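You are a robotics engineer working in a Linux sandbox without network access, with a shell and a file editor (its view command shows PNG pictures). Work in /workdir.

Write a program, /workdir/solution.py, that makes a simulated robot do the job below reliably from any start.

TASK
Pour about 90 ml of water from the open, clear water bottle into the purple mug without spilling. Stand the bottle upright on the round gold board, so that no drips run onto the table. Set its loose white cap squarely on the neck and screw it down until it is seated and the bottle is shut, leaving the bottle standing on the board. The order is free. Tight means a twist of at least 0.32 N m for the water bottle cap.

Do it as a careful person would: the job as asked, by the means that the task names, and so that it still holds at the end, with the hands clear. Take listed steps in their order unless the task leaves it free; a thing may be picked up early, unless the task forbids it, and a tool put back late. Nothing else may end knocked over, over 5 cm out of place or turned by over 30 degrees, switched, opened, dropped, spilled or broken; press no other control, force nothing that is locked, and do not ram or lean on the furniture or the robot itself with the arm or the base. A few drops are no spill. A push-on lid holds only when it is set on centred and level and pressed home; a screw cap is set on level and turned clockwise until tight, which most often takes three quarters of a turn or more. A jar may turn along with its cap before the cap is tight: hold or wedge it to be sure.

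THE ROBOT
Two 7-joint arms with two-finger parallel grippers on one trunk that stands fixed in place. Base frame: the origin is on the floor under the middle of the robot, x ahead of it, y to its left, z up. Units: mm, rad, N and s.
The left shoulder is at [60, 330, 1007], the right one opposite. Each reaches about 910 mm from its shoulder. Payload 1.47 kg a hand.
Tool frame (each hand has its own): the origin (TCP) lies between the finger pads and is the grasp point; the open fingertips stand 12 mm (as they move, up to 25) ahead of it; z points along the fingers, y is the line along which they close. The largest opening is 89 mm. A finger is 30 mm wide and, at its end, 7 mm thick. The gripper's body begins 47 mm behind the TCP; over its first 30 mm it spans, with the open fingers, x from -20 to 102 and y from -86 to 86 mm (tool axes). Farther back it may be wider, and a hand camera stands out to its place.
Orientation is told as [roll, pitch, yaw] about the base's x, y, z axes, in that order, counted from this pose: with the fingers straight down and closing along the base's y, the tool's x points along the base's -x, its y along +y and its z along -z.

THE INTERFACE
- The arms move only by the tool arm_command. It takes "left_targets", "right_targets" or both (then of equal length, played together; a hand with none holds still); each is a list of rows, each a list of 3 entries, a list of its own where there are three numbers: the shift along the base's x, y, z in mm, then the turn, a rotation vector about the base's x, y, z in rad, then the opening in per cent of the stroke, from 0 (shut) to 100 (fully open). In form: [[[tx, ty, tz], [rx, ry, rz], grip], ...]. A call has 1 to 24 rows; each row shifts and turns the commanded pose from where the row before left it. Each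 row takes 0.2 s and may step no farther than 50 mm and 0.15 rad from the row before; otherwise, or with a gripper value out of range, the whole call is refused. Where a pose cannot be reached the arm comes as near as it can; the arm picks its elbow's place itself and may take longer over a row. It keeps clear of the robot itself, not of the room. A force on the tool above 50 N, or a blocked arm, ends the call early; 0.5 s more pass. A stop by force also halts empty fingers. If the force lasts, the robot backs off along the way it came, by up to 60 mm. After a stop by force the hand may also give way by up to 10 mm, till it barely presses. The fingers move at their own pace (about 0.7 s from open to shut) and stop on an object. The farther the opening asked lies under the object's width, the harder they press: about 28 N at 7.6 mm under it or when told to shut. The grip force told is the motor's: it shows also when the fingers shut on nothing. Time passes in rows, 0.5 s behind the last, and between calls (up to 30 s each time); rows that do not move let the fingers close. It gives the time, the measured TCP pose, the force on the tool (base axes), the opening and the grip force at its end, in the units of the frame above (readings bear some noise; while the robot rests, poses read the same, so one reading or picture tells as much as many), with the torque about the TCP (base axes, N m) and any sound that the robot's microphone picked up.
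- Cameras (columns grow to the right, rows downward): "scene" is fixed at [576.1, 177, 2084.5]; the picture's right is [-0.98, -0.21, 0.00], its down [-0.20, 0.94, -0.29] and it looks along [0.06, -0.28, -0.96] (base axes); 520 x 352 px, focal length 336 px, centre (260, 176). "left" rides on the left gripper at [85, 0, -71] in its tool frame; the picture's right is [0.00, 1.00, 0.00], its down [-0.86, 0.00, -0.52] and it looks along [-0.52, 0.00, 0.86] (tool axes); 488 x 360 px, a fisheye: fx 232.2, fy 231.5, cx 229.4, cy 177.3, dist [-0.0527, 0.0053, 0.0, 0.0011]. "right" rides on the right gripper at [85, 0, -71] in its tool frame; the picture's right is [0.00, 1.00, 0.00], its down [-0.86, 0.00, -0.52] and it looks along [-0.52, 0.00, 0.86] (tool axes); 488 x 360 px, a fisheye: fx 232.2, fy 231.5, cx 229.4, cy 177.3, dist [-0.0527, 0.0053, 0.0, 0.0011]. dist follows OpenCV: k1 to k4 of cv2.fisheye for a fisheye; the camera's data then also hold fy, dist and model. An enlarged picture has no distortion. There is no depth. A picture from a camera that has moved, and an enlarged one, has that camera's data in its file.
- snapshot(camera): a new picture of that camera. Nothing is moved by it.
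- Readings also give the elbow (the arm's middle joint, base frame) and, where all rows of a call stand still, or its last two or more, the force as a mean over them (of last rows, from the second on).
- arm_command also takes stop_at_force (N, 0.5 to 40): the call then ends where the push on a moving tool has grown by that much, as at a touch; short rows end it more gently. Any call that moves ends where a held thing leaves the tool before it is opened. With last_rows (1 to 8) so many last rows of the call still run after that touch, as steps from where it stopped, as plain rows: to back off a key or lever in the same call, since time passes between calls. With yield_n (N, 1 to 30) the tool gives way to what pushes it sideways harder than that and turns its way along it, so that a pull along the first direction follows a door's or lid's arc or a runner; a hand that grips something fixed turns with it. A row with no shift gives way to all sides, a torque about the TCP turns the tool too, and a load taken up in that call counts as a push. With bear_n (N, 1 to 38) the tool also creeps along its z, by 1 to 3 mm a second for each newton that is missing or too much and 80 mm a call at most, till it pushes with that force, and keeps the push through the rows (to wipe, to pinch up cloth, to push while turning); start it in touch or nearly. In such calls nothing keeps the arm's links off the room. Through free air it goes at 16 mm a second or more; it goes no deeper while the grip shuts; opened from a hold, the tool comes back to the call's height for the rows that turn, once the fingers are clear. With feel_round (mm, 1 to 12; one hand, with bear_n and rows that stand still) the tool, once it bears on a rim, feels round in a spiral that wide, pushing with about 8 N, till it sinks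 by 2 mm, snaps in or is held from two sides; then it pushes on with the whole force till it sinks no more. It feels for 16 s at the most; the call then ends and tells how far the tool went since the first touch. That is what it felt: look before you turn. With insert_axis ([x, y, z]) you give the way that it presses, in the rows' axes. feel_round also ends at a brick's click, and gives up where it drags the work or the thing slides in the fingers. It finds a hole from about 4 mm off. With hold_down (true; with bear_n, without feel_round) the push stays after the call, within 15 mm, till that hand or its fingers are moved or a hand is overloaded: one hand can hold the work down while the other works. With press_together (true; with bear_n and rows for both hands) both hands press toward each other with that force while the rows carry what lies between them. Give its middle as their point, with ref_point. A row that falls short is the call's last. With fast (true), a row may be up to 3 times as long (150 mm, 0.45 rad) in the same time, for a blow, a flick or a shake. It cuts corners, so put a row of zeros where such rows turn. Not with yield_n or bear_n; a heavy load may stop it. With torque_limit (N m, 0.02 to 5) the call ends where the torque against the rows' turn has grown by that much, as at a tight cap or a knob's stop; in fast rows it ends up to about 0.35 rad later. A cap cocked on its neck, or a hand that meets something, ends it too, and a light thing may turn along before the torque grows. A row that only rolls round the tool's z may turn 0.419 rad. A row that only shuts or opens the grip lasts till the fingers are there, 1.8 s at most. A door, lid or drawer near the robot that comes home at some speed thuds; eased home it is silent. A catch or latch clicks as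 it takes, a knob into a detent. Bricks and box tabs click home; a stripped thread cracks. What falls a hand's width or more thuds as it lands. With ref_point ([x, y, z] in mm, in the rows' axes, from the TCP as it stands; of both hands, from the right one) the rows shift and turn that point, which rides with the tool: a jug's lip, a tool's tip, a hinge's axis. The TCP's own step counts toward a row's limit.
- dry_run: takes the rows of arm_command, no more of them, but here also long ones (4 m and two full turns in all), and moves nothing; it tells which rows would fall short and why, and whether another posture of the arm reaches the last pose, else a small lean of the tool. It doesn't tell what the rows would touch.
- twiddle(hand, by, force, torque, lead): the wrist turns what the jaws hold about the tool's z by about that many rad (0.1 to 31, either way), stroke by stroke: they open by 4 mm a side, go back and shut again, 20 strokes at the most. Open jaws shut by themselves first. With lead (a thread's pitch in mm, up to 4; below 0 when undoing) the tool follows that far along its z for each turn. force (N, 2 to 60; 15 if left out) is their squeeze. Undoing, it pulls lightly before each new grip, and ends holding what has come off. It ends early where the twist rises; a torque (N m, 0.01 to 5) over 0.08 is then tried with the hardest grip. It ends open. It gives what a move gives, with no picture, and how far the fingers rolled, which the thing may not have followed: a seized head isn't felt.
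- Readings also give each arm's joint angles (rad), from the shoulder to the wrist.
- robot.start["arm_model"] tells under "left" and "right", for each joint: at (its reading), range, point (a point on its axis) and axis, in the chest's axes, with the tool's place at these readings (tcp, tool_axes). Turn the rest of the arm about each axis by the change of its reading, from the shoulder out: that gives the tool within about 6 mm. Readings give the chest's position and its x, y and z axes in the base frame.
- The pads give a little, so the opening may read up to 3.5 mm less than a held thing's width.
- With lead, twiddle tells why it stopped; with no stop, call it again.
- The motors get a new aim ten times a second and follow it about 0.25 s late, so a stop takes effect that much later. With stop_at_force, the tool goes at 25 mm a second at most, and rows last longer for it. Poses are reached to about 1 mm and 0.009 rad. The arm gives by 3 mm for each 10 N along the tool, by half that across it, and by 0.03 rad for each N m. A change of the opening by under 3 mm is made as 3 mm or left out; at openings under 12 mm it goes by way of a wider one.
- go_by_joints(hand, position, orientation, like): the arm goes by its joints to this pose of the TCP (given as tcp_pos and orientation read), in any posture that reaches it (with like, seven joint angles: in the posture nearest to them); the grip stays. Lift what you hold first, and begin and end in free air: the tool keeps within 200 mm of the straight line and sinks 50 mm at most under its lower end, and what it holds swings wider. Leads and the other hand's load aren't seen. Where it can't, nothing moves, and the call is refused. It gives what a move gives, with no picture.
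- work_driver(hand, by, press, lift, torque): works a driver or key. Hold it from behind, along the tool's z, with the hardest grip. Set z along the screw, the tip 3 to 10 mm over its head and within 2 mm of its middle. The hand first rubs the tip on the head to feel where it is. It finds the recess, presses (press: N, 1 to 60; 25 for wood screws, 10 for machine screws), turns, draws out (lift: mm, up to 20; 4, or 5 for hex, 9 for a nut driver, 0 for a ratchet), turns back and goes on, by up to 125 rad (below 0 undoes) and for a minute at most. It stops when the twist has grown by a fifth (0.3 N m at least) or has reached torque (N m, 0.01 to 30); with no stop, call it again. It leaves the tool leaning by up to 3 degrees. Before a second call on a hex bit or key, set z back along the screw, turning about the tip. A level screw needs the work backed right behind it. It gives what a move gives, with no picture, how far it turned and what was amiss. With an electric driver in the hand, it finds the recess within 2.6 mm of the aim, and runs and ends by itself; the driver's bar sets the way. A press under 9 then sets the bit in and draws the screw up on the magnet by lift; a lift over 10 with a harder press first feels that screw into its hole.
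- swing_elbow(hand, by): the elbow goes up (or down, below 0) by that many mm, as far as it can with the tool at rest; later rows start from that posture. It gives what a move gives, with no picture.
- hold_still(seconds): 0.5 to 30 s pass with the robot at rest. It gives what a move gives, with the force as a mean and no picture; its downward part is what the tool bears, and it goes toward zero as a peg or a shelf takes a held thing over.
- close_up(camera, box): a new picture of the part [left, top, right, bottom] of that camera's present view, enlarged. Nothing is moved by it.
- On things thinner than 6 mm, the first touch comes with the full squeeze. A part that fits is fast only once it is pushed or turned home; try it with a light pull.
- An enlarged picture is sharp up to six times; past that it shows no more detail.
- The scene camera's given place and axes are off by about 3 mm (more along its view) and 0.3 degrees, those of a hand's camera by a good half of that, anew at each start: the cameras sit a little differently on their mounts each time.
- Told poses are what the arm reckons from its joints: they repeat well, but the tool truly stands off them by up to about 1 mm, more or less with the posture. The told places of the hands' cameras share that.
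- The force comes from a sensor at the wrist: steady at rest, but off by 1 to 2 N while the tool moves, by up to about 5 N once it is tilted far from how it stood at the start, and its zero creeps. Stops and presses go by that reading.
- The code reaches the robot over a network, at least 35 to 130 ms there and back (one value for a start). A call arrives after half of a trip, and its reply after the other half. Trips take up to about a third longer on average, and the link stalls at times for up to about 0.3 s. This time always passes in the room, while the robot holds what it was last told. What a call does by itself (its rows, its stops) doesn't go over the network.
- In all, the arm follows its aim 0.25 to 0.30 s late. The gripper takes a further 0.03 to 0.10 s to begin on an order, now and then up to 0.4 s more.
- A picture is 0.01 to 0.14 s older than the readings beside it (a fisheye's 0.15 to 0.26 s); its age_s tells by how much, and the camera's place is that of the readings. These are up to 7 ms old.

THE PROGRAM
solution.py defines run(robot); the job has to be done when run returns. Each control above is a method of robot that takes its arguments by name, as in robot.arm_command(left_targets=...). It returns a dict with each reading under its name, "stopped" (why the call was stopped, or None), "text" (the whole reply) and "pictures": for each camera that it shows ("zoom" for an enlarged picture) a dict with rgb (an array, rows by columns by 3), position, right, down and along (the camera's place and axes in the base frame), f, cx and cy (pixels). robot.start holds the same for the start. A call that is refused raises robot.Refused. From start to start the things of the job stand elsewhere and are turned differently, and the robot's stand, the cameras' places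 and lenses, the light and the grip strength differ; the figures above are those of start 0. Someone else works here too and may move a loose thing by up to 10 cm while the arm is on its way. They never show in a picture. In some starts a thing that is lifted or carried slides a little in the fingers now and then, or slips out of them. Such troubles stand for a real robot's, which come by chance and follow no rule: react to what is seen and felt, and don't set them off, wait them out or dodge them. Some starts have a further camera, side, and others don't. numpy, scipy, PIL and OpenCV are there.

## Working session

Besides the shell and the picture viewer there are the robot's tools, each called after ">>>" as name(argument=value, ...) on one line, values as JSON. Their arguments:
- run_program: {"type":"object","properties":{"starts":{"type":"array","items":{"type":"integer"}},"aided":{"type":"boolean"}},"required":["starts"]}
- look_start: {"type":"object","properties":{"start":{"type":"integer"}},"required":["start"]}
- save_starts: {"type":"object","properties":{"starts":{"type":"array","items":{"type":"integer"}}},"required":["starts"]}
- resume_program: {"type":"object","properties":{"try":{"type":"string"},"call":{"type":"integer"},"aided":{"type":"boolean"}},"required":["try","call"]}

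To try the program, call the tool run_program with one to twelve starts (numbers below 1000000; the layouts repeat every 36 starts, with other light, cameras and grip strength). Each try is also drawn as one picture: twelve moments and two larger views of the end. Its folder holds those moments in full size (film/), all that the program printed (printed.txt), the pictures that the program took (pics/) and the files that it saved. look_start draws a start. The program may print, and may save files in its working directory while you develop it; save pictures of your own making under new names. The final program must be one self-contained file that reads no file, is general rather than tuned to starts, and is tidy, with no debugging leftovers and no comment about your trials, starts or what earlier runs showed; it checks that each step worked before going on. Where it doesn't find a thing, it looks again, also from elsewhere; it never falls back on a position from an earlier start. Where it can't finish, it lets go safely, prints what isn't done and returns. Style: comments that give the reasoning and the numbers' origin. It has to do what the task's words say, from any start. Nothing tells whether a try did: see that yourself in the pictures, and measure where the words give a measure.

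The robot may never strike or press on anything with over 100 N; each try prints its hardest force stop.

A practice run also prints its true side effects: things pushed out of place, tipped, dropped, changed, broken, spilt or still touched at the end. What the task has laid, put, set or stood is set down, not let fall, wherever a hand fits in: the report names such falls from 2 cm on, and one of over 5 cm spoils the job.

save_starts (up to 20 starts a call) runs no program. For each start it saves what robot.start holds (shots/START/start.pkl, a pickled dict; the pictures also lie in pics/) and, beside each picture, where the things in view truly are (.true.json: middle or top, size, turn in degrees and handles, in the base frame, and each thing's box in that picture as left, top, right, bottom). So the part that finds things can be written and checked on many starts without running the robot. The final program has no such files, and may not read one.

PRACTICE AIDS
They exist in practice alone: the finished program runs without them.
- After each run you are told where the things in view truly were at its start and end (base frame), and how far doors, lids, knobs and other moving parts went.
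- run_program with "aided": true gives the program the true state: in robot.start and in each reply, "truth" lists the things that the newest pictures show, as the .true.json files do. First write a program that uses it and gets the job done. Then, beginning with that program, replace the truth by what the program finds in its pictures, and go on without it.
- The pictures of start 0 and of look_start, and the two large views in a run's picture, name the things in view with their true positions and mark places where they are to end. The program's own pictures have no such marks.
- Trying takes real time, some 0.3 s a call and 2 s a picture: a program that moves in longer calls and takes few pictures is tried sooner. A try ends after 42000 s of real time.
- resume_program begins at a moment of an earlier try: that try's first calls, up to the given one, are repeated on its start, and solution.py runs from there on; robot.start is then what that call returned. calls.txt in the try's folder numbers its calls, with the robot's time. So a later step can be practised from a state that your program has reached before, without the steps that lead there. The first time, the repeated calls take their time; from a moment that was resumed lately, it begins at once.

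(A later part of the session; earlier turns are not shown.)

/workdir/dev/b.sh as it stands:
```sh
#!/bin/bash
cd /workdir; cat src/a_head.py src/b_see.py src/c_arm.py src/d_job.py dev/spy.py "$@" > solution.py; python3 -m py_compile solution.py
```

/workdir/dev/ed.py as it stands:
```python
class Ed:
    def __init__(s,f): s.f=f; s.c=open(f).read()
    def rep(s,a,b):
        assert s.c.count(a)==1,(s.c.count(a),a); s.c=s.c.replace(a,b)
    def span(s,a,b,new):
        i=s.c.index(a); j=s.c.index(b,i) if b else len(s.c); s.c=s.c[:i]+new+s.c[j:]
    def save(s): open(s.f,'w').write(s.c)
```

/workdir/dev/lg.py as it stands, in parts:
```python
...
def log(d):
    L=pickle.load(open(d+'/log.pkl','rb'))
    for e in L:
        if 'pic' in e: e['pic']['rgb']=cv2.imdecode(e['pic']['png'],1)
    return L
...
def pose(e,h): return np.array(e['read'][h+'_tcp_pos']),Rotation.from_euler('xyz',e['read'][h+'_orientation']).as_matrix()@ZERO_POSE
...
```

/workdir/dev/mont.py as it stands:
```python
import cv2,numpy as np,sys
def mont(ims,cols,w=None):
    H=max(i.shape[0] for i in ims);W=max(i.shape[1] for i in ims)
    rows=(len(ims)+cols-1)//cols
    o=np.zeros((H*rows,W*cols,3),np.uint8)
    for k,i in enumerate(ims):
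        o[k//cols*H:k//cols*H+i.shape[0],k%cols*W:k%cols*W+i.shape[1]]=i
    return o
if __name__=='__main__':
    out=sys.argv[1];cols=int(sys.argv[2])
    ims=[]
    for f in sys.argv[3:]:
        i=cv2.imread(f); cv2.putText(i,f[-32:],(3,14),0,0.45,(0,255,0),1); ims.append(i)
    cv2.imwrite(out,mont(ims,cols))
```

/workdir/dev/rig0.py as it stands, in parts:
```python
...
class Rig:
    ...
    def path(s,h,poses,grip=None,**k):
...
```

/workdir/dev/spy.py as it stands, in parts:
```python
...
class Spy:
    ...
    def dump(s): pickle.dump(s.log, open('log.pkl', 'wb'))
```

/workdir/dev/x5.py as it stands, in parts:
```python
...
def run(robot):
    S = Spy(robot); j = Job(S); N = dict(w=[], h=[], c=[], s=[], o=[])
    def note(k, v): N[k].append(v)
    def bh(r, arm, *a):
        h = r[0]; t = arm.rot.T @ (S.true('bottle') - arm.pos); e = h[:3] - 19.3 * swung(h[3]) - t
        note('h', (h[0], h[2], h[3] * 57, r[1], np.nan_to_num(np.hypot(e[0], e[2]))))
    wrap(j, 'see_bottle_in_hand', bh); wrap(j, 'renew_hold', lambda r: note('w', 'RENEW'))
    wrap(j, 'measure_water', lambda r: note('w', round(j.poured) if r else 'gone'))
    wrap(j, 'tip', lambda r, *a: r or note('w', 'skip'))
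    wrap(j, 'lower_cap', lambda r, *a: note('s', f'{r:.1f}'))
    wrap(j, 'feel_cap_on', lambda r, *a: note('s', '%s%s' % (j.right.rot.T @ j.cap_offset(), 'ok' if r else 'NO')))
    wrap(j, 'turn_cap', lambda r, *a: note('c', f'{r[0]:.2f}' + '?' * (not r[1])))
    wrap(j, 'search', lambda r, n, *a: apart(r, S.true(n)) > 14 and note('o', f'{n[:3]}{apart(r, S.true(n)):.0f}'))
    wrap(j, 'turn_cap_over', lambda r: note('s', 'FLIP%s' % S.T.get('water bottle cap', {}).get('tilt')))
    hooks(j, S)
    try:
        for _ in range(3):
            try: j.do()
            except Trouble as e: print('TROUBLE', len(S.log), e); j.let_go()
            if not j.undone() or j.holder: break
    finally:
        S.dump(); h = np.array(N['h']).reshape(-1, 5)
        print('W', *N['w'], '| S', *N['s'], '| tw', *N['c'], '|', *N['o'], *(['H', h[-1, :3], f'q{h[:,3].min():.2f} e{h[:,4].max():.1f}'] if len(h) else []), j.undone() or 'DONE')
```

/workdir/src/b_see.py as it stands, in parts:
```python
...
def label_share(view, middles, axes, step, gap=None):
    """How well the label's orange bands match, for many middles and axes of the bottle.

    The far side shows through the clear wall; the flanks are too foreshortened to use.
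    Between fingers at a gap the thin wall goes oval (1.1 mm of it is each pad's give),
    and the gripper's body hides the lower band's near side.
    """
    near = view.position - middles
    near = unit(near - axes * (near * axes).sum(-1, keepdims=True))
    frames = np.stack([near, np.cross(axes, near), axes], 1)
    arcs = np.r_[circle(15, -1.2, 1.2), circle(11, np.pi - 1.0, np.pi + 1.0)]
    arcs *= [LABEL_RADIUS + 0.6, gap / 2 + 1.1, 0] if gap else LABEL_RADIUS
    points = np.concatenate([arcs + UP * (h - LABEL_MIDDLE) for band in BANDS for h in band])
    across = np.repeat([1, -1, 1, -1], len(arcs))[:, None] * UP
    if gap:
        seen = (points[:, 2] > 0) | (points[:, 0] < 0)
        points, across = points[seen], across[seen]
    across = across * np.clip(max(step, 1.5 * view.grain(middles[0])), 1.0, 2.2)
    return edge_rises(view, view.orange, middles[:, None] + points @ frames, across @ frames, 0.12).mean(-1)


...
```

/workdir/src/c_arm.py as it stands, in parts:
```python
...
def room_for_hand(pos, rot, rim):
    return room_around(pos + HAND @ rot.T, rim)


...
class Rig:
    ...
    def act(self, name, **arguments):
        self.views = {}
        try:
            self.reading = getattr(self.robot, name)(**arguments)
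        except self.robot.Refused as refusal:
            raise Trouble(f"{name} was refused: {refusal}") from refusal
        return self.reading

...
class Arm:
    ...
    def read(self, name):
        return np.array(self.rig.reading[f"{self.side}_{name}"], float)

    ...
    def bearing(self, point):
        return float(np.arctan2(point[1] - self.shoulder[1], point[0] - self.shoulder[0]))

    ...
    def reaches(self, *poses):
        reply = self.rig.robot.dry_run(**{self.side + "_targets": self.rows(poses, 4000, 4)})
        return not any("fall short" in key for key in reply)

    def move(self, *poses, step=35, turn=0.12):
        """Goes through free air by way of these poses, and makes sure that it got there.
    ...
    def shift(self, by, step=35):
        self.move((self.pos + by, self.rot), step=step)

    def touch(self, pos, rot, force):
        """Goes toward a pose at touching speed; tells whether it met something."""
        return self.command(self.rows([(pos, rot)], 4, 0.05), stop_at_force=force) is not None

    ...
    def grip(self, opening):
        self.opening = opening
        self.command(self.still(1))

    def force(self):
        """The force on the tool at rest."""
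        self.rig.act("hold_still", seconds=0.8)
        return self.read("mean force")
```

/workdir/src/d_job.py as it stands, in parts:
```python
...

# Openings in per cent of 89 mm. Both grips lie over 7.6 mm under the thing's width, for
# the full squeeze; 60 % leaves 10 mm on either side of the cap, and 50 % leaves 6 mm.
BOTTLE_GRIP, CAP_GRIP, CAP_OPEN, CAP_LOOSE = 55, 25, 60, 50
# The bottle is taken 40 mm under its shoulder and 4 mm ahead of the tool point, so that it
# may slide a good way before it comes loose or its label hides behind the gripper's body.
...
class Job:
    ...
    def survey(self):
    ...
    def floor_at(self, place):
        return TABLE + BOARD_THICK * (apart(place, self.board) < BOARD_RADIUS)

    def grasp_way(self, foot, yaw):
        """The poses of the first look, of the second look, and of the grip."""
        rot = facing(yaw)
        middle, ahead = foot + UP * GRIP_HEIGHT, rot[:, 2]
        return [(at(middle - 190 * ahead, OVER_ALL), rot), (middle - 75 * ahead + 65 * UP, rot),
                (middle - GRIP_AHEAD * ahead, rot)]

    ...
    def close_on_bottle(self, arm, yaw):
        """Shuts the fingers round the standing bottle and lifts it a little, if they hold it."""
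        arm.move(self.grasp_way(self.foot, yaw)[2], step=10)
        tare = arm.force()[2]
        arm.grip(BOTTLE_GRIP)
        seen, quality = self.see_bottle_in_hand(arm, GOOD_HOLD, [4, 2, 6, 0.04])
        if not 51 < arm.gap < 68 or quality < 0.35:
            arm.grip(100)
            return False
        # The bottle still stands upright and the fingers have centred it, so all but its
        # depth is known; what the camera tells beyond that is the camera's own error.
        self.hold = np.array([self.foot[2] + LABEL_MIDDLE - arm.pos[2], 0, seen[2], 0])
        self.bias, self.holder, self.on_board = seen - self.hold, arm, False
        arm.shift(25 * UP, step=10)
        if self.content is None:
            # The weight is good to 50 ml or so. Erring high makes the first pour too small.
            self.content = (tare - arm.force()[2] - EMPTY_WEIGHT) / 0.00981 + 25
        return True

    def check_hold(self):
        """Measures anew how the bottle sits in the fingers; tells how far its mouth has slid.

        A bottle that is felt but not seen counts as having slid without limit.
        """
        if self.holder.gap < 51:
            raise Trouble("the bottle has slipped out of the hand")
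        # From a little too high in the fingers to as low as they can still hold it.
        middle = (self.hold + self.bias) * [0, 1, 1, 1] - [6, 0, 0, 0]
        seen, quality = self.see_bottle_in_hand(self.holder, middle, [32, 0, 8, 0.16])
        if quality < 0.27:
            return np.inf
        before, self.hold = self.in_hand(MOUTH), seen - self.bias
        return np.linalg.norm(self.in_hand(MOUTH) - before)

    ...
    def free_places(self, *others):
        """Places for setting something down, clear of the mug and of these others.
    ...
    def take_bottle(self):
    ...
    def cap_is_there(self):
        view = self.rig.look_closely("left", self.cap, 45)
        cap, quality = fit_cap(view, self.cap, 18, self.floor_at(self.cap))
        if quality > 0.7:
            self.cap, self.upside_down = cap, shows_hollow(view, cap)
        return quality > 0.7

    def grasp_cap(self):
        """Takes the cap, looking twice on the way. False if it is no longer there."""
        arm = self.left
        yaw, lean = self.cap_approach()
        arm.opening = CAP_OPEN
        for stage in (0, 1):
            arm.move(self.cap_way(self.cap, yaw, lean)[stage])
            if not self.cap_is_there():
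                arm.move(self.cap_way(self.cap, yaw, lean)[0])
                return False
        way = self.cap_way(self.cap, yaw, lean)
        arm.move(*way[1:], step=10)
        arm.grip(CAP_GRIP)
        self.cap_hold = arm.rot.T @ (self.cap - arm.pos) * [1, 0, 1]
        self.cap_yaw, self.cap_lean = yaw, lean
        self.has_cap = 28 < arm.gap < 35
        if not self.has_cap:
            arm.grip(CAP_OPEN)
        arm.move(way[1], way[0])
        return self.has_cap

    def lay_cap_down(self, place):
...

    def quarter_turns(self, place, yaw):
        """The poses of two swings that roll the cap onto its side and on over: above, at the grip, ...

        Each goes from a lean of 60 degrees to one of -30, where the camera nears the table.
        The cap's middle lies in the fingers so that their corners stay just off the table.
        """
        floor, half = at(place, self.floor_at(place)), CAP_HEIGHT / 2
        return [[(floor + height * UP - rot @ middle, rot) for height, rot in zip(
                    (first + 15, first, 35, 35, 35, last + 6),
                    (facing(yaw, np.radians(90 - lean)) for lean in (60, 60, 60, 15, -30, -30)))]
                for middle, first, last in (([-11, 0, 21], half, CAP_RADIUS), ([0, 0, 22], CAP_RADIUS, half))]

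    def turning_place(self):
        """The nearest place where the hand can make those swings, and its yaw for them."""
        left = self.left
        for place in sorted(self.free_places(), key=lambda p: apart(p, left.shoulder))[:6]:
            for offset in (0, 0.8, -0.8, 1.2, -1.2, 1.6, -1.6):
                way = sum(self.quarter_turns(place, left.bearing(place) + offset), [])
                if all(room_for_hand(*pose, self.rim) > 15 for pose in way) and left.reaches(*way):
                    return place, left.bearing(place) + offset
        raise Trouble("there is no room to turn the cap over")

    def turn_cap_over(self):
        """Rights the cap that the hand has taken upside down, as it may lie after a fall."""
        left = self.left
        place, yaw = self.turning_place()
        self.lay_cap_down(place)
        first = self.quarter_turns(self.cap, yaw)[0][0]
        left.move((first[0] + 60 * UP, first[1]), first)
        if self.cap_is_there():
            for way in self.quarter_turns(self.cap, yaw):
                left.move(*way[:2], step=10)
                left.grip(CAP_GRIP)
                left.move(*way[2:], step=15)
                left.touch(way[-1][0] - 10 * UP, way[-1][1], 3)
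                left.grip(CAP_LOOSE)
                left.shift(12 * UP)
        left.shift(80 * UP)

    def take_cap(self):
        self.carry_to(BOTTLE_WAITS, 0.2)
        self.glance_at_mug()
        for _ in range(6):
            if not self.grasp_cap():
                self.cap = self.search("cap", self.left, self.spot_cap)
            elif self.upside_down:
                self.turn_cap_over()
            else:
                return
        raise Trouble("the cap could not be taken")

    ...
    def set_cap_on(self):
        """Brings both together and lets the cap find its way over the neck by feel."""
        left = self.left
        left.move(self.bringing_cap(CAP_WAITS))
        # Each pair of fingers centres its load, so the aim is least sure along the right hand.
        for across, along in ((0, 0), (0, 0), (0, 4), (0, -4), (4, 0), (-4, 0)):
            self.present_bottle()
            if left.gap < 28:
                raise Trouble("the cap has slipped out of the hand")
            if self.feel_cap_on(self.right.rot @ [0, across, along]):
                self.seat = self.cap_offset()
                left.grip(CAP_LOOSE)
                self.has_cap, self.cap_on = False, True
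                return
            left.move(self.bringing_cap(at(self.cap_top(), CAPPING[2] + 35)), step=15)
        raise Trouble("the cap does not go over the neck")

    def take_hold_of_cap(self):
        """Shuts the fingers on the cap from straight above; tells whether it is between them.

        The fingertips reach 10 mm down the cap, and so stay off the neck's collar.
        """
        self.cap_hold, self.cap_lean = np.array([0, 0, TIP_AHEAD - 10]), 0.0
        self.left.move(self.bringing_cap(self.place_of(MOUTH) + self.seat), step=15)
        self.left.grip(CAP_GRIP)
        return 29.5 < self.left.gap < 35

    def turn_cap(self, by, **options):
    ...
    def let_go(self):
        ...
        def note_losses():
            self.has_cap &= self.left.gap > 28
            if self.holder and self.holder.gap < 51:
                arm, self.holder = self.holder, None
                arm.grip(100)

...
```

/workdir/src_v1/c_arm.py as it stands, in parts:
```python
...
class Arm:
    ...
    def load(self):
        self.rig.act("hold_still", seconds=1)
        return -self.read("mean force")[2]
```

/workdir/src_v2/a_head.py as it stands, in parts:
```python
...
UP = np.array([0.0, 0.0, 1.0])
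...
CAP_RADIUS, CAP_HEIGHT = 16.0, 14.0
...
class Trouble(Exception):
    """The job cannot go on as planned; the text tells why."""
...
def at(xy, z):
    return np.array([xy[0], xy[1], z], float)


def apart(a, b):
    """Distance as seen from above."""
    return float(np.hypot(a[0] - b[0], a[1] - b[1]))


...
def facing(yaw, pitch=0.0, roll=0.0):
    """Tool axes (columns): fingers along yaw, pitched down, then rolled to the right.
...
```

```bash
cd /workdir; cat > dev/v23.py <<'E'
import sys; sys.path.insert(0,'/workdir/dev')
from lg import *
import re
for d in sys.argv[1:]:
    L=log(d); g=[e['read']['right_gripper_force'] for e in L]; gp=[e['read']['right_finger_gap'] for e in L]
    print(d[5:],'gripR max',max(g),'gap min',min(gp),'gripL',max(e['read']['left_gripper_force'] for e in L),'Fmax R',max(np.linalg.norm(e['read']['right_ft_force']) for e in L).round(1),'L',max(np.linalg.norm(e['read']['left_ft_force']) for e in L).round(1))
    for i,e in enumerate(L):
        t=e.get('text','')
        for l in t.split('\n'):
            if 'sound' in l or 'hear' in l or 'crack' in l: print('   ',i,e['stack'][2:5],l[:150])
        if e['name']=='twiddle' and len(sys.argv)<4: print('   ',i,[l for l in t.split('\n') if 'torque' in l or 'roll' in l or 'stop' in l or 'twist' in l])
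E
python3 dev/v23.py runs/022_start17 runs/022_start6; python3 dev/v23.py runs/02[01]_start* | cut -c1-170; ls runs/022_start17; cat runs/022_start17/printed.txt
```

```text
022_start17 gripR max 18.3 gap min 54.0 gripL 25.9 Fmax R 3.4 L 1.5
    18 ['grip', 'close_on_bottle', 'grasp_bottle'] heard: crack
    119 ['left_torque: [-0.03, 0.02, 0.0]', 'right_torque: [-0.13, 0.03, 0.12]', 'fingers rolled: 4.677', 'stopped: the twist at the wrist rose to the torque asked for']
022_start6 gripR max 25.9 gap min 56.3 gripL 26.5 Fmax R 5.0 L 1.7
    128 ['left_torque: [-0.01, -0.01, 0.0]', 'right_torque: [0.05, -0.03, -0.01]', 'fingers rolled: 4.677', 'stopped: the twist at the wrist rose to the torque asked for']
020_start10 gripR max 26.8 gap min 56.8 gripL 26.1 Fmax R 3.8 L 1.4
020_start11 gripR max 25.4 gap min 57.6 gripL 26.0 Fmax R 2.9 L 1.3
020_start12 gripR max 23.6 gap min 56.8 gripL 25.1 Fmax R 3.4 L 1.0
020_start13 gripR max 26.2 gap min 57.5 gripL 25.4 Fmax R 4.4 L 2.1
020_start15 gripR max 26.2 gap min 55.7 gripL 25.1 Fmax R 12.4 L 10.6
020_start5 gripR max 25.3 gap min 56.3 gripL 24.6 Fmax R 4.3 L 5.4
020_start8 gripR max 24.1 gap min 58.0 gripL 22.8 Fmax R 3.5 L 2.8
020_start9 gripR max 22.1 gap min 58.0 gripL 21.4 Fmax R 3.0 L 1.5
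021_start0 gripR max 26.3 gap min 57.7 gripL 25.5 Fmax R 12.4 L 9.1
021_start1 gripR max 26.6 gap min 58.5 gripL 26.2 Fmax R 5.0 L 1.4
021_start12 gripR max 22.9 gap min 57.2 gripL 25.9 Fmax R 3.6 L 1.7
021_start15 gripR max 26.6 gap min 55.2 gripL 24.9 Fmax R 4.0 L 1.4
021_start16 gripR max 21.2 gap min 55.5 gripL 25.5 Fmax R 4.1 L 2.0
021_start17 gripR max 0.2 gap min 88.8 gripL 0.2 Fmax R 2.3 L 0.4
021_start18 gripR max 24.7 gap min 58.0 gripL 25.0 Fmax R 2.7 L 1.1
021_start19 gripR max 0.2 gap min 88.8 gripL 25.0 Fmax R 2.3 L 23.3
    67 ['move', 'grasp_bottle', 'bring_bottle_nearer'] heard: thud
021_start2 gripR max 24.9 gap min 55.6 gripL 25.9 Fmax R 5.0 L 1.6
021_start21 gripR max 26.3 gap min 57.6 gripL 25.6 Fmax R 2.8 L 2.2
021_start4 gripR max 25.6 gap min 56.3 gripL 26.2 Fmax R 5.3 L 1.6
021_start6 gripR max 24.2 gap min 57.3 gripL 26.2 Fmax R 3.9 L 1.2
calls.txt
film
film.png
log.pkl
pics
printed.txt
solution.py
W | S FLIP179 FLIP0 13.0 4.4 [ 4.6  0.4 -0.7]ok | tw 4.68 | boa15 H [12.6  2.6 -0.2] q0.65 e1.5 DONE
```

```bash
cd /workdir; python3 - <<'E'
import sys; sys.path.insert(0,'/workdir/dev')
from lg import *
L=log('runs/022_start18')
for i in range(40,58):
    e=L[i]
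    if e['name']=='arm_command' and 'left_targets' in e['args']:
        p,R=pose(e,'left'); print(i,e['t'],[x for x in e['stack'] if x not in ('act','command','move','g')][:2],p,'lean%.0f'%np.degrees(np.arccos(-R[2,2])),np.array(e['read']['left_ft_force']),e['read']['left_finger_gap'],np.array(e['read']['left_joint angles']),(e['stopped'] or '')[:20],[l for l in e['text'].split('\n') if 'short' in l or 'reach' in l])
E
```

```text
40 47.0 ['touch', 'lay_cap_down'] [550.8 -19.4 929.7] lean12 [ 0.2  0.1 -0.5] 31.9 [ 0.2  0.4  0.4  1.8 -0.2  0.8 -0. ] stopped in row 10 (l []
41 48.2 ['grip', 'lay_cap_down'] [550.2 -19.2 929.6] lean12 [ 0.3  0.1 -0.7] 53.1 [ 0.2  0.4  0.4  1.8 -0.2  0.8 -0. ]  []
42 50.1 ['lay_cap_down', 'turn_cap_over'] [ 515.1   14.9 1038.4] lean12 [ 0.3  0.  -0.7] 53.1 [ 0.2  0.1  0.5  1.8 -0.   1.1 -0.1]  []
43 54.2 ['turn_cap_over', 'do'] [542.3 -28.1 942.1] lean60 [ 0.4  0.1 -1.7] 53.1 [ 0.6  0.5  0.4  1.7 -1.3  1.4  2.2]  []
46 56.2 ['turn_cap_over', 'do'] [541.2 -28.3 926.8] lean60 [ 0.3  0.2 -1.8] 53.1 [ 0.6  0.5  0.4  1.7 -1.3  1.4  2.2]  []
47 57.3 ['grip', 'turn_cap_over'] [541.2 -28.4 926.7] lean60 [ 0.1  0.2 -1.8] 31.9 [ 0.6  0.5  0.4  1.7 -1.3  1.4  2.2]  []
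48 61.8 ['turn_cap_over', 'do'] [568.8 -10.2 935.1] lean30 [-0.2 -0.3  0.4] 31.9 [ 0.   0.9  0.7  1.  -0.1  1.6  1.2]  []
49 63.2 ['touch', 'turn_cap_over'] [568.1  -9.8 929.8] lean30 [-0.5 -0.3  0.9] 31.9 [ 0.   0.9  0.7  1.1 -0.1  1.5  1.2] stopped in row 3 (le []
50 64.2 ['grip', 'turn_cap_over'] [568.2  -9.8 929.8] lean30 [-0.6 -0.4  0.3] 44.1 [ 0.   0.9  0.7  1.  -0.1  1.6  1.2]  []
51 65.5 ['shift', 'turn_cap_over'] [567.8 -10.6 941.9] lean30 [-0.3  0.   1. ] 44.1 [ 0.1  0.9  0.7  1.  -0.   1.6  1.2]  []
52 69.8 ['turn_cap_over', 'do'] [535.7 -31.2 926.8] lean60 [ 0.2  0.2 -1.8] 44.1 [ 0.7  0.5  0.3  1.7 -1.3  1.4  2.2]  []
53 71.0 ['grip', 'turn_cap_over'] [535.7 -31.2 926.8] lean60 [ 0.3  0.3 -1.7] 22.0 [ 0.7  0.5  0.3  1.7 -1.3  1.4  2.2]  []
54 75.6 ['turn_cap_over', 'do'] [560.5 -16.9 940.3] lean30 [-1.8  0.6 11.9] 22.3 [0.1 0.8 0.7 1.1 0.  1.6 1.2]  []
55 78.0 ['grip', 'free_left'] [560.8 -16.7 940.5] lean30 [ 0.  -0.4  0.6] 88.7 [0.1 0.8 0.7 1.1 0.  1.6 1.2]  []
56 79.6 ['park', 'free_left'] [ 580.1   -1.2 1018.1] lean30 [-0.1 -0.1  0.4] 88.7 [ 0.3  1.1  0.6  0.4 -0.   2.   1.2]  ['left hand out of reach, approached as far as the arm can: row 5 (row 5: the arm is stretched; short by 24.0 mm and 0.0 rad)']
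```

```bash
cd /workdir; cat > dev/v24.py <<'E'
import sys; sys.path.insert(0,'/workdir/dev')
from lg import *
R={}
for d in sorted(glob.glob('runs/0*_start*')):
    if not os.path.exists(d+'/log.pkl'): continue
    L=pickle.load(open(d+'/log.pkl','rb'))
    if not L or not isinstance(L[0],dict) or 'stack' not in L[0]: continue
    s=int(d.split('start')[1]); last={'left':100,'right':100}
    for i,e in enumerate(L):
        for h in ('left','right'):
            if h+'_targets' in e['args'] and e['name']=='arm_command':
                o=e['args'][h+'_targets'][-1][2]
                if o!=last[h] and 50<e['read'][h+'_finger_gap']<70 and e['read'][h+'_gripper_force']>3:
                    nx=[x['read'] for x in L[i:i+8]]
                    R.setdefault(s,[]).append('%s%s%d:%.1f/%.0f>%.1f/%.0f%s'%(d[6:8],h[0],o,nx[0][h+'_finger_gap'],nx[0][h+'_gripper_force'],nx[-1][h+'_finger_gap'],nx[-1][h+'_gripper_force'],'CRACK'*('crack' in e['text'])))
                last[h]=o
for s in sorted(R): print(s,*R[s][-4:])
L=log('runs/022_start17')
print([(e['read']['right_finger_gap'],e['read']['right_gripper_force']) for e in L[17:140:8]])
E
python3 dev/v24.py; grep -il "crack" runs/*/calls.txt runs/*/printed.txt | head
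```

```text
0 17r55:58.3/25>57.7/24 21r55:58.3/25>58.3/26 21r55:58.0/23>58.0/24 21r55:58.0/24>58.0/24
1 12r55:58.5/25>58.5/26 13r55:58.5/26>58.5/26 14r55:58.5/25>58.8/24 21r55:58.5/26>58.5/26
2 12r55:57.6/23>57.6/23 13r55:57.6/23>57.6/23 14r55:57.6/24>56.9/24 21r55:57.6/22>57.6/23
3 17r55:57.6/23>56.8/22 18r55:58.1/24>57.6/23 18r55:57.2/22>57.2/22 19r55:57.6/23>57.2/22
4 12r55:57.1/23>57.7/23 14r55:57.7/23>56.8/24 21r55:57.7/23>57.7/23
5 15l55:57.1/22>57.1/22 15r55:57.1/21>57.1/21 20l55:57.7/22>57.1/22 20r55:57.7/22>57.7/22
6 17r55:57.6/23>57.6/24 21r55:57.6/24>57.6/24 22r55:57.6/24>57.6/23
7 15r55:57.6/23>57.6/23 17r55:57.1/23>57.1/23 18r55:57.6/23>57.6/23
8 19r55:59.2/24>58.8/22 19r55:58.0/22>58.0/21 20r55:59.2/24>58.8/23 20r55:58.0/22>58.0/22
9 20r55:58.7/22>58.3/21
10 20r55:57.6/22>57.6/23
11 20r55:58.2/25>57.9/25
12 20r55:57.6/23>57.6/23 20r55:57.2/23>57.2/22 21r55:57.6/23>57.6/22
13 20r55:58.8/26>58.5/25
14 19r55:58.1/24>58.1/24
15 20r55:55.9/26>55.7/25 20r55:55.7/26>55.7/26 21r55:57.5/24>57.5/23 21r55:55.7/26>55.7/26
16 21r55:56.6/21>56.2/20
17 22r55:54.4/16>54.8/18CRACK
18 21r55:58.3/24>58.3/24 22r55:58.3/24>58.3/24 22r55:58.0/24>58.0/24
19 21l55:58.0/25>57.7/23 22l55:58.5/25>58.0/25 22r55:58.0/25>57.7/24 22r55:57.7/24>57.7/22
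20 19r55:57.6/24>57.6/23
21 21r55:58.8/26>58.5/26
23 14l55:58.1/25>58.1/25 15l55:58.1/25>58.1/25 15r55:58.1/25>58.1/24
25 18r55:57.6/23>56.0/25 18r55:56.4/21>56.0/24 19l55:58.0/24>58.0/24 19r55:58.0/24>57.6/23
28 19r55:58.1/21>58.1/21
29 14l55:55.4/24>55.4/23 14r55:55.4/24>54.2/25
30 19r55:58.0/24>58.0/24
31 15r55:57.6/23>57.6/23 17r55:57.6/24>57.6/23 18r55:58.1/24>58.1/24
33 19r55:58.1/24>58.1/24
35 13r55:58.4/25>58.4/25 14r55:58.0/25>58.4/24
36 12r55:58.4/24>58.4/25
[(88.8, 0.1), (54.8, 17.6), (54.8, 17.6), (54.8, 17.4), (54.8, 17.5), (54.8, 18.2), (54.8, 18.3), (54.8, 17.8), (54.8, 17.7), (54.8, 17.5), (54.8, 17.7), (54.4, 17.0), (54.4, 16.1), (54.0, 16.1), (54.0, 16.0), (54.0, 16.3)]
```

```bash
cd /workdir; cat > dev/x7.py <<'E'
def run(robot):
    S = Spy(robot); j = Job(S); j.survey(); a = j.right; out = []
    def close(arm, yaw):
        arm.move(j.grasp_way(j.foot, yaw)[2], step=10)
        for X in (72, 70, 68, 66, 64, 62, 60, 58, 56, 53):
            arm.grip(82); arm.grip(X); t = j.rig.reading['text']; arm.force(); t += j.rig.reading['text']
            out.append('%d:%.1f/%.0f' % (X, arm.gap, arm.read('gripper_force')) + 'CRACK' * ('crack' in t))
            if 'crack' in t: return True
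        for k, F in enumerate((28, 32, 36, 40, 45, 50, 60)):
            arm.grip(82); r = j.rig.act('twiddle', hand=arm.side, by=0.1, force=F); out.append('F%d' % F + 'CRACK' * ('crack' in r['text']))
            if 'crack' in r['text']: break
            arm.opening = 90; arm.move(j.grasp_way(j.foot, yaw)[2], step=10)
        return True
    j.close_on_bottle = close
    try: j.take_bottle()
    except Trouble as e: print(e)
    S.dump(); print(*out)
E
dev/b.sh dev/x7.py
```

```text
(no output)
```

>>> run_program(starts=[17,16,1,53,89,15], aided=true)

```text
start 17: the program ran to its end; ended at 52 s after 43 calls; force stops 0; side effects: water bottle broken; water bottle is still touched; picture: runs/023_start17/film.png
truly, at the start (base frame, mm): water bottle middle [516.0, 255.0, 1006.0], turned -169.0 degrees; purple mug middle [570.0, -384.0, 946.0], turned -103.0 degrees; gold cake board middle [730.0, 7.0, 901.0], turned -6.0 degrees; water bottle cap middle [538.0, -68.0, 907.0], turned 0.0 degrees
truly, at the end (base frame, mm): water bottle middle [517.0, 258.0, 1006.0], turned -170.0 degrees; purple mug middle [570.0, -384.0, 946.0], turned -103.0 degrees; gold cake board middle [730.0, 7.0, 901.0], turned -6.0 degrees; clear cake dome middle [732.0, 472.0, 949.0], turned 0.0 degrees; chocolate cake middle [732.0, 472.0, 934.0], turned 0.0 degrees; black cake base middle [732.0, 472.0, 910.0], turned 0.0 degrees; water bottle cap middle [538.0, -68.0, 907.0], turned 0.0 degrees; shaker lid middle [285.0, 830.0, 1093.0], turned 0.0 degrees; eggshell middle [886.0, 417.0, 918.0], turned 1.0 degrees; lid middle [708.0, 630.0, 1028.0], turned 0.0 degrees; vanilla essence bottle middle [708.0, 630.0, 966.0], turned 0.0 degrees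; eggshell middle [887.0, 464.0, 921.0], turned -2.0 degrees
72:64.3/1 70:63.1/3 68:61.9/6 66:60.8/9 64:60.0/12 62:59.2/15 60:58.8/16 58:57.1/17 56:55.2/17CRACK

start 16: the program ran to its end; ended at 64 s after 67 calls; force stops 0; side effects: water bottle broken; water bottle is still touched; picture: runs/023_start16/film.png
truly, at the start (base frame, mm): water bottle middle [623.0, 266.0, 1006.0], turned 84.0 degrees; purple mug middle [837.0, -263.0, 946.0], turned 97.0 degrees; gold cake board middle [741.0, 1.0, 901.0], turned -72.0 degrees; shaker lid middle [285.0, 780.0, 1093.0], turned 0.0 degrees; shaker cup middle [285.0, 780.0, 1005.0], turned 0.0 degrees; red spatula middle [552.0, 796.0, 971.0], turned 0.0 degrees; soap dish middle [325.0, 905.0, 947.0], turned 0.0 degrees; sanitiser spray middle [195.0, 950.0, 1055.0], turned -180.0 degrees; icing tub middle [552.0, 820.0, 952.0], turned 0.0 degrees; water bottle cap middle [538.0, -118.0, 907.0], turned 0.0 degrees; lid middle [708.0, 580.0, 1028.0], turned 0.0 degrees
truly, at the end (base frame, mm): water bottle middle [625.0, 271.0, 1006.0], turned 83.0 degrees; purple mug middle [837.0, -263.0, 946.0], turned 97.0 degrees; gold cake board middle [741.0, 1.0, 901.0], turned -72.0 degrees; clear cake dome middle [732.0, 422.0, 949.0], turned 0.0 degrees; chocolate cake middle [732.0, 422.0, 934.0], turned 0.0 degrees; black cake base middle [732.0, 422.0, 910.0], turned 0.0 degrees; eggshell middle [886.0, 367.0, 918.0], turned 1.0 degrees; eggshell middle [887.0, 414.0, 921.0], turned -2.0 degrees; lid middle [708.0, 580.0, 1028.0], turned 0.0 degrees; vanilla essence bottle middle [708.0, 580.0, 966.0], turned 0.0 degrees; egg middle [933.0, 356.0, 932.0], turned 0.0 degrees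; egg middle [895.0, 464.0, 932.0], turned 0.0 degrees; gas lighter trigger middle [956.0, 192.0, 910.0], slid to -0.0 (shut 0.0, open 6.0); egg middle [939.0, 403.0, 932.0], turned 0.0 degrees; lid middle [770.0, 588.0, 1011.0], turned 0.0 degrees; hand gel bottle middle [770.0, 588.0, 958.0], turned 0.0 degrees
truly, parts that move: gas lighter trigger slides from 0 (shut) to 6 (open) mm: -0 at the start, -0 to -0 on the way, -0 at the end
72:64.2/1 70:63.1/2 68:61.9/5 66:61.2/7 64:60.4/10 62:59.7/13 60:59.3/16 58:58.1/18 56:56.6/21 53:54.0/24CRACK

start 1: the program ran to its end; ended at 109 s after 66 calls; force stops 0; side effects: none; picture: runs/023_start1/film.png
truly, at the start (base frame, mm): water bottle middle [531.0, 107.0, 1006.0], turned 34.0 degrees; purple mug middle [799.0, -344.0, 946.0], turned -171.0 degrees; gold cake board middle [794.0, 57.0, 901.0], turned 174.0 degrees
truly, at the end (base frame, mm): water bottle middle [530.0, 124.0, 1006.0], turned 43.0 degrees; purple mug middle [799.0, -344.0, 946.0], turned -171.0 degrees; gold cake board middle [794.0, 57.0, 901.0], turned 174.0 degrees; water bottle cap middle [588.0, -118.0, 907.0], turned 0.0 degrees; shaker lid middle [335.0, 780.0, 1093.0], turned 0.0 degrees; clear cake dome middle [782.0, 422.0, 949.0], turned 0.0 degrees; chocolate cake middle [782.0, 422.0, 934.0], turned 0.0 degrees; black cake base middle [782.0, 422.0, 910.0], turned 0.0 degrees; shaker cup middle [335.0, 780.0, 1005.0], turned 0.0 degrees
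72:64.5/1 70:63.3/3 68:62.4/6 66:61.2/10 64:60.3/14 62:59.7/17 60:58.8/25 58:58.5/26 56:58.8/24 53:58.5/28 F28 F32 F36 F40 F45 F50 F60

start 53: the program ran to its end; ended at 52 s after 42 calls; force stops 0; side effects: water bottle broken; water bottle is still touched; picture: runs/023_start53/film.png
truly, at the start (base frame, mm): water bottle middle [516.0, 255.0, 1006.0], turned -169.0 degrees; purple mug middle [570.0, -384.0, 946.0], turned -103.0 degrees; gold cake board middle [730.0, 7.0, 901.0], turned -6.0 degrees; water bottle cap middle [538.0, -68.0, 907.0], turned 0.0 degrees
truly, at the end (base frame, mm): water bottle middle [517.0, 259.0, 1006.0], turned -170.0 degrees; purple mug middle [570.0, -384.0, 946.0], turned -103.0 degrees; gold cake board middle [730.0, 7.0, 901.0], turned -6.0 degrees; clear cake dome middle [732.0, 472.0, 949.0], turned 0.0 degrees; chocolate cake middle [732.0, 472.0, 934.0], turned 0.0 degrees; black cake base middle [732.0, 472.0, 910.0], turned 0.0 degrees; water bottle cap middle [538.0, -68.0, 907.0], turned 0.0 degrees; shaker lid middle [285.0, 830.0, 1093.0], turned 0.0 degrees; eggshell middle [886.0, 417.0, 918.0], turned 1.0 degrees; lid middle [708.0, 630.0, 1028.0], turned 0.0 degrees; vanilla essence bottle middle [708.0, 630.0, 966.0], turned 0.0 degrees; eggshell middle [887.0, 464.0, 921.0], turned -2.0 degrees
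72:64.5/1 70:62.7/4 68:62.0/6 66:60.5/10 64:60.1/12 62:59.2/16 60:57.2/16 58:56.1/17 56:54.8/18CRACK

start 89: the program ran to its end; ended at 104 s after 68 calls; force stops 0; side effects: none; picture: runs/023_start89/film.png
truly, at the start (base frame, mm): water bottle middle [516.0, 255.0, 1006.0], turned -169.0 degrees; purple mug middle [570.0, -384.0, 946.0], turned -103.0 degrees; gold cake board middle [730.0, 7.0, 901.0], turned -6.0 degrees; water bottle cap middle [538.0, -68.0, 907.0], turned 0.0 degrees
truly, at the end (base frame, mm): water bottle middle [510.0, 276.0, 1006.0], turned -179.0 degrees; purple mug middle [570.0, -384.0, 946.0], turned -103.0 degrees; gold cake board middle [730.0, 7.0, 901.0], turned -6.0 degrees; clear cake dome middle [732.0, 472.0, 949.0], turned 0.0 degrees; chocolate cake middle [732.0, 472.0, 934.0], turned 0.0 degrees; black cake base middle [732.0, 472.0, 910.0], turned 0.0 degrees; water bottle cap middle [538.0, -68.0, 907.0], turned 0.0 degrees; shaker lid middle [285.0, 830.0, 1093.0], turned 0.0 degrees; eggshell middle [886.0, 417.0, 918.0], turned 1.0 degrees; lid middle [708.0, 630.0, 1028.0], turned 0.0 degrees; vanilla essence bottle middle [708.0, 630.0, 966.0], turned 0.0 degrees; eggshell middle [887.0, 464.0, 921.0], turned -2.0 degrees
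72:64.2/1 70:62.7/4 68:61.9/6 66:60.8/11 64:60.0/15 62:59.7/16 60:58.1/17 58:56.2/23 56:55.5/24 53:55.5/23 F28 F32 F36 F40 F45 F50 F60

start 15: the program ran to its end; ended at 108 s after 66 calls; force stops 0; side effects: water bottle is still touched; picture: runs/023_start15/film.png
truly, at the start (base frame, mm): water bottle middle [699.0, 218.0, 1006.0], turned 58.0 degrees; purple mug middle [473.0, -173.0, 946.0], turned 71.0 degrees; gold cake board middle [901.0, -58.0, 901.0], turned -78.0 degrees; water bottle cap middle [538.0, -68.0, 907.0], turned 0.0 degrees
truly, at the end (base frame, mm): water bottle middle [696.0, 235.0, 1006.0], turned 68.0 degrees; purple mug middle [473.0, -173.0, 946.0], turned 71.0 degrees; gold cake board middle [901.0, -58.0, 901.0], turned -78.0 degrees; clear cake dome middle [732.0, 472.0, 949.0], turned 0.0 degrees; chocolate cake middle [732.0, 472.0, 934.0], turned 0.0 degrees; gas lighter trigger middle [956.0, 242.0, 910.0], slid to -0.0 (shut 0.0, open 6.0); black cake base middle [732.0, 472.0, 910.0], turned 0.0 degrees; eggshell middle [886.0, 417.0, 918.0], turned 1.0 degrees; gas lighter middle [966.0, 262.0, 910.0], turned 104.0 degrees; egg middle [933.0, 406.0, 932.0], turned 0.0 degrees; eggshell middle [887.0, 464.0, 921.0], turned -2.0 degrees; water bottle cap middle [538.0, -68.0, 907.0], turned 0.0 degrees; egg middle [939.0, 453.0, 932.0], turned 0.0 degrees; eggshell middle [981.0, 407.0, 918.0], turned 10.0 degrees; egg middle [895.0, 514.0, 932.0], turned 0.0 degrees; eggshell middle [1027.0, 394.0, 919.0], turned -30.0 degrees
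truly, parts that move: gas lighter trigger slides from 0 (shut) to 6 (open) mm: -0 at the start, -0 to -0 on the way, -0 at the end
72:64.4/1 70:62.3/5 68:62.1/4 66:60.5/9 64:59.6/13 62:58.9/18 60:58.4/18 58:57.3/24 56:56.8/25 53:56.4/25 F28 F32 F36 F40 F45 F50 F60
```

```bash
cd /workdir; python3 - <<'E'
import sys; sys.path.insert(0,'/workdir/dev')
from lg import *
for d in ('022_start18','022_start17','022_start6'):
  L=log('runs/'+d); print(d)
  for i,e in enumerate(L):
    if e['name']=='arm_command' and 'turn_cap_over' in e['stack'] and 'lay_cap_down' not in e['stack']:
        p,R=pose(e,'left'); c=e['T']['water bottle cap']; print(' ',i,[x for x in e['stack'] if x not in ('act','command','move','g')][0][:5],'lean%.0f'%np.degrees(np.arccos(-R[2,2])),e['read']['left_finger_gap'],c['centre'],'tilt',c['tilt'],'in',R.T@(c['centre']-p))
        if d!='022_start18' and i>60: break
E
```

```text
022_start18
  43 turn_ lean60 53.1 [552.0, -21.0, 907.0] tilt 0 in [-24.4  -0.7  27.9]
  46 turn_ lean60 53.1 [552.0, -21.0, 907.0] tilt 0 in [-10.7  -0.1  21.2]
  47 grip lean60 31.9 [552.0, -21.0, 907.0] tilt 0 in [-10.6  -0.2  21.2]
  48 turn_ lean30 31.9 [552.0, -21.0, 921.0] tilt 90 in [-10.2  -0.2  22.2]
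  49 touch lean30 31.9 [552.0, -21.0, 916.0] tilt 90 in [-10.    0.4  21.8]
  50 grip lean30 44.1 [548.0, -16.0, 916.0] tilt 90 in [-10.5  -6.   22.1]
  51 shift lean30 44.1 [547.0, -14.0, 916.0] tilt 90 in [-3.5 -8.6 32.1]
  52 turn_ lean60 44.1 [554.0, 5.0, 907.0] tilt 180 in [  0.3 -20.1  40.4]
  53 grip lean60 22.0 [556.0, 5.0, 907.0] tilt 180 in [  1.2 -19.   41.9]
  54 turn_ lean30 22.3 [556.0, 4.0, 908.0] tilt 176 in [ 22.7 -20.1  24.1]
  124 turn_ lean60 52.8 [549.0, -27.0, 907.0] tilt 180 in [-27.8   2.5  22.6]
  127 turn_ lean60 52.8 [549.0, -27.0, 907.0] tilt 180 in [-10.6  -1.1  20.6]
  128 grip lean60 31.6 [550.0, -28.0, 907.0] tilt 180 in [-10.6   0.2  21. ]
  129 turn_ lean30 31.6 [549.0, -27.0, 921.0] tilt 91 in [-9.9  0.1 21.7]
  130 touch lean30 31.6 [548.0, -28.0, 916.0] tilt 90 in [-10.6  -0.5  22. ]
  131 grip lean30 44.1 [552.0, -33.0, 916.0] tilt 90 in [-10.1   5.7  21.7]
  132 shift lean30 44.1 [550.0, -31.0, 916.0] tilt 90 in [-4.9  3.6 32.6]
  133 turn_ lean60 44.1 [550.0, -31.0, 916.0] tilt 90 in [-0.4  3.  20.8]
  134 grip lean60 31.9 [549.0, -28.0, 916.0] tilt 90 in [-0.1 -0.1 21.6]
  135 turn_ lean30 31.9 [548.0, -28.0, 914.0] tilt 1 in [-0.8 -0.1 22. ]
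  136 touch lean30 31.9 [548.0, -28.0, 910.0] tilt 1 in [-0.4 -0.5 22.6]
  137 grip lean30 44.1 [549.0, -29.0, 907.0] tilt 0 in [ 1.2  0.8 25. ]
  138 shift lean30 44.1 [549.0, -29.0, 907.0] tilt 0 in [ 7.6  1.1 35.4]
  139 shift lean30 44.1 [549.0, -29.0, 907.0] tilt 0 in [ 47.6   1.5 104.5]
022_start17
  41 turn_ lean60 52.8 [532.0, 248.0, 907.0] tilt 0 in [-16.6   4.   40.3]
  44 turn_ lean60 52.8 [532.0, 248.0, 907.0] tilt 0 in [-11.2   0.9  21.7]
  45 grip lean60 31.9 [532.0, 248.0, 907.0] tilt 0 in [-11.1   0.9  21.7]
  46 turn_ lean30 31.9 [532.0, 249.0, 921.0] tilt 88 in [-11.1  -0.1  21.5]
  47 touch lean30 31.6 [532.0, 249.0, 916.0] tilt 88 in [-11.1  -0.3  21.9]
  48 grip lean30 44.9 [533.0, 254.0, 916.0] tilt 90 in [-11.   -5.4  21.8]
  49 shift lean30 44.9 [533.0, 254.0, 916.0] tilt 90 in [-4.4 -4.5 32.8]
  50 turn_ lean60 44.9 [533.0, 251.0, 916.0] tilt 90 in [ 1.  -2.7 22.9]
  51 grip lean60 31.9 [532.0, 248.0, 916.0] tilt 90 in [ 0.9  0.3 22.4]
  52 turn_ lean30 31.6 [533.0, 249.0, 913.0] tilt 179 in [ 1.   0.3 22.4]
  53 touch lean30 31.6 [533.0, 249.0, 908.0] tilt 179 in [ 1.1  0.  23.3]
  54 grip lean30 44.9 [533.0, 249.0, 908.0] tilt 179 in [ 1.  -0.1 23.3]
  55 shift lean30 44.9 [533.0, 249.0, 908.0] tilt 179 in [ 7.3 -0.3 34. ]
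  56 shift lean30 44.9 [533.0, 249.0, 908.0] tilt 179 in [ 46.6  -0.5 103.2]
  76 turn_ lean60 53.5 [518.0, 255.0, 907.0] tilt 180 in [-24.2  -1.   27.8]
022_start6
  45 turn_ lean60 53.1 [699.0, 197.0, 907.0] tilt 0 in [-24.2  -0.7  28.2]
  48 turn_ lean60 53.1 [699.0, 197.0, 907.0] tilt 0 in [-11.3  -0.3  21.8]
  49 grip lean60 31.7 [699.0, 197.0, 907.0] tilt 0 in [-11.4  -0.4  21.9]
  50 turn_ lean30 31.7 [698.0, 195.0, 921.0] tilt 90 in [-11.7  -0.4  22.2]
  51 touch lean30 31.7 [699.0, 194.0, 916.0] tilt 90 in [-12.1   0.4  22.3]
  52 grip lean30 44.8 [697.0, 195.0, 916.0] tilt 90 in [-11.7  -1.7  21.8]
  53 shift lean30 44.8 [697.0, 195.0, 916.0] tilt 90 in [-5.3 -1.8 32.4]
  54 turn_ lean60 44.8 [697.0, 195.0, 916.0] tilt 90 in [ 0.3 -1.4 20.1]
  55 grip lean60 32.0 [698.0, 195.0, 916.0] tilt 90 in [ 0.1 -0.5 20.4]
  56 turn_ lean30 32.0 [698.0, 196.0, 915.0] tilt 179 in [-0.7 -0.2 20.9]
  57 touch lean30 32.0 [698.0, 196.0, 911.0] tilt 179 in [-0.8 -0.3 21.1]
  58 grip lean30 44.2 [698.0, 196.0, 911.0] tilt 179 in [-0.8 -0.3 21. ]
  59 shift lean30 44.2 [698.0, 196.0, 911.0] tilt 179 in [ 5.6 -0.3 31.5]
  60 shift lean30 44.2 [698.0, 196.0, 911.0] tilt 179 in [ 45.1  -0.8 100.9]
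  85 turn_ lean60 53.8 [699.0, 197.0, 907.0] tilt 179 in [-24.5  -1.4  28.6]
```

```bash
cd /workdir; cat > /tmp/e1.py <<'E'
import sys; sys.path.insert(0,'/workdir/dev')
from ed import Ed
e=Ed('src/d_job.py')
e.span('''# Openings in per cent of 89 mm.''','''# The bottle is taken 40 mm''','''# Openings in per cent of 89 mm. The bottle's thin wall bears about 16 N at a gap of 59 mm,
# then buckles and may crack at 55 mm; 61 % gives just that squeeze. The 32 mm cap gets the
# full squeeze at 25 %; 60 % leaves 10 mm on either side of it, 50 % leaves 6, 43 % leaves 3.
BOTTLE_GRIP, CAP_GRIP, CAP_OPEN, CAP_LOOSE, CAP_CAGED = 61, 25, 60, 50, 43
# Gaps under these show that the fingers hold nothing: they have reached the opening asked.
BOTTLE_GAP, CAP_GAP = 55.5, 28.0
''')
e.rep("not 51 < arm.gap < 68","not BOTTLE_GAP < arm.gap < 68")
e.rep("        if self.holder.gap < 51:\n","        if self.holder.gap < BOTTLE_GAP:\n")
e.rep("self.holder and self.holder.gap < 51:","self.holder and self.holder.gap < BOTTLE_GAP:")
e.rep("self.left.gap > 28","self.left.gap > CAP_GAP")
e.rep("left.gap < 28:","left.gap < CAP_GAP:")
e.rep('''        arm.grip(CAP_GRIP)
        self.cap_hold = arm.rot.T @ (self.cap - arm.pos) * [1, 0, 1]
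        self.cap_yaw, self.cap_lean = yaw, lean
        self.has_cap = 28 < arm.gap < 35
        if not self.has_cap:
            arm.grip(CAP_OPEN)
''','''        self.has_cap = self.close_on_cap()
        self.cap_hold = arm.rot.T @ (self.cap - arm.pos) * [1, 0, 1]
        self.cap_yaw, self.cap_lean = yaw, lean
''')
e.rep('''    def grasp_cap(self):''','''    def close_on_cap(self):
        """Shuts the fingers; opens them again unless the gap is the cap's width."""
        self.left.grip(CAP_GRIP)
        if 29.5 < self.left.gap < 35:
            return True
        self.left.grip(CAP_OPEN)
        return False

    def grasp_cap(self):''')
e.rep('''        self.left.grip(CAP_GRIP)
        return 29.5 < self.left.gap < 35
''','''        return self.close_on_cap()
''')
e.span('''    def quarter_turns(''','''    def take_cap(self):''','''    def quarter_turns(self, place, yaw):
        """The poses of two swings, which roll the cap onto its side and then on over.

        Each is gripped at a lean of 60 degrees and set down at one of -30, where the camera
        nears the table. The cap's middle lies in the fingers so that their corners stay
        just off the table at both ends.
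        """
        floor, half, swings = at(place, self.floor_at(place)), CAP_HEIGHT / 2, []
        rots = [facing(yaw, np.radians(90 - lean)) for lean in (60, 60, 60, 15, -30, -30)]
        for middle, first, last in (([-11, 0, 21], half, CAP_RADIUS), ([0, 0, 22], CAP_RADIUS, half)):
            heights = first + 3, first, 35, 35, 35, last + 6
            swings.append([(floor + height * UP - rot @ middle, rot) for height, rot in zip(heights, rots)])
        return swings

    def turning_place(self):
        """The nearest place where the hand can make those swings, and its yaw for them."""
        left = self.left
        for place in sorted(self.free_places(), key=lambda p: apart(p, left.shoulder))[:6]:
            for offset in (0, 0.8, -0.8, 1.2, -1.2, 1.6, -1.6):
                way = sum(self.quarter_turns(place, left.bearing(place) + offset), [])
                if all(room_for_hand(*pose, self.rim) > 15 for pose in way) and left.reaches(*way):
                    return place, left.bearing(place) + offset
        raise Trouble("there is no room to turn the cap over")

    def turn_cap_over(self):
        """Rights a cap that the hand has taken upside down, as it may lie after a fall.

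        Between the swings the fingers stay close round it, or it would roll away.
        """
        left = self.left
        place, yaw = self.turning_place()
        self.lay_cap_down(place)
        pos, rot = self.quarter_turns(self.cap, yaw)[0][0]
        left.move((pos + 70 * UP, rot), (pos + 12 * UP, rot))
        for way in self.quarter_turns(self.cap, yaw) if self.cap_is_there() else ():
            left.move(*way[:2], step=10)
            if not self.close_on_cap():
                break
            left.move(*way[2:], step=15)
            left.touch(way[-1][0] - 10 * UP, way[-1][1], 3)
            left.grip(CAP_CAGED)
            left.shift(3 * UP)
        left.shift(60 * UP)

''')
e.save()
e=Ed('src/b_see.py')
e.rep("(1.1 mm of it is each pad's give)","(0.8 mm of it is each pad's give)")
e.rep("gap / 2 + 1.1","gap / 2 + 0.8")
e.save()
e=Ed('dev/x5.py')
e.rep("        S.dump(); h =","        g = [(e['read']['right_finger_gap'], e['read']['right_gripper_force']) for e in S.log if 54.9 < e['read']['right_finger_gap'] < 66]\n        if g: note('o', 'gap%.1f F%.0f' % (min(g)[0], np.median(g, 0)[1]))\n        S.dump(); h =")
e.save()
E
python3 /tmp/e1.py; dev/b.sh dev/x5.py
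```

```text
(no output)
```

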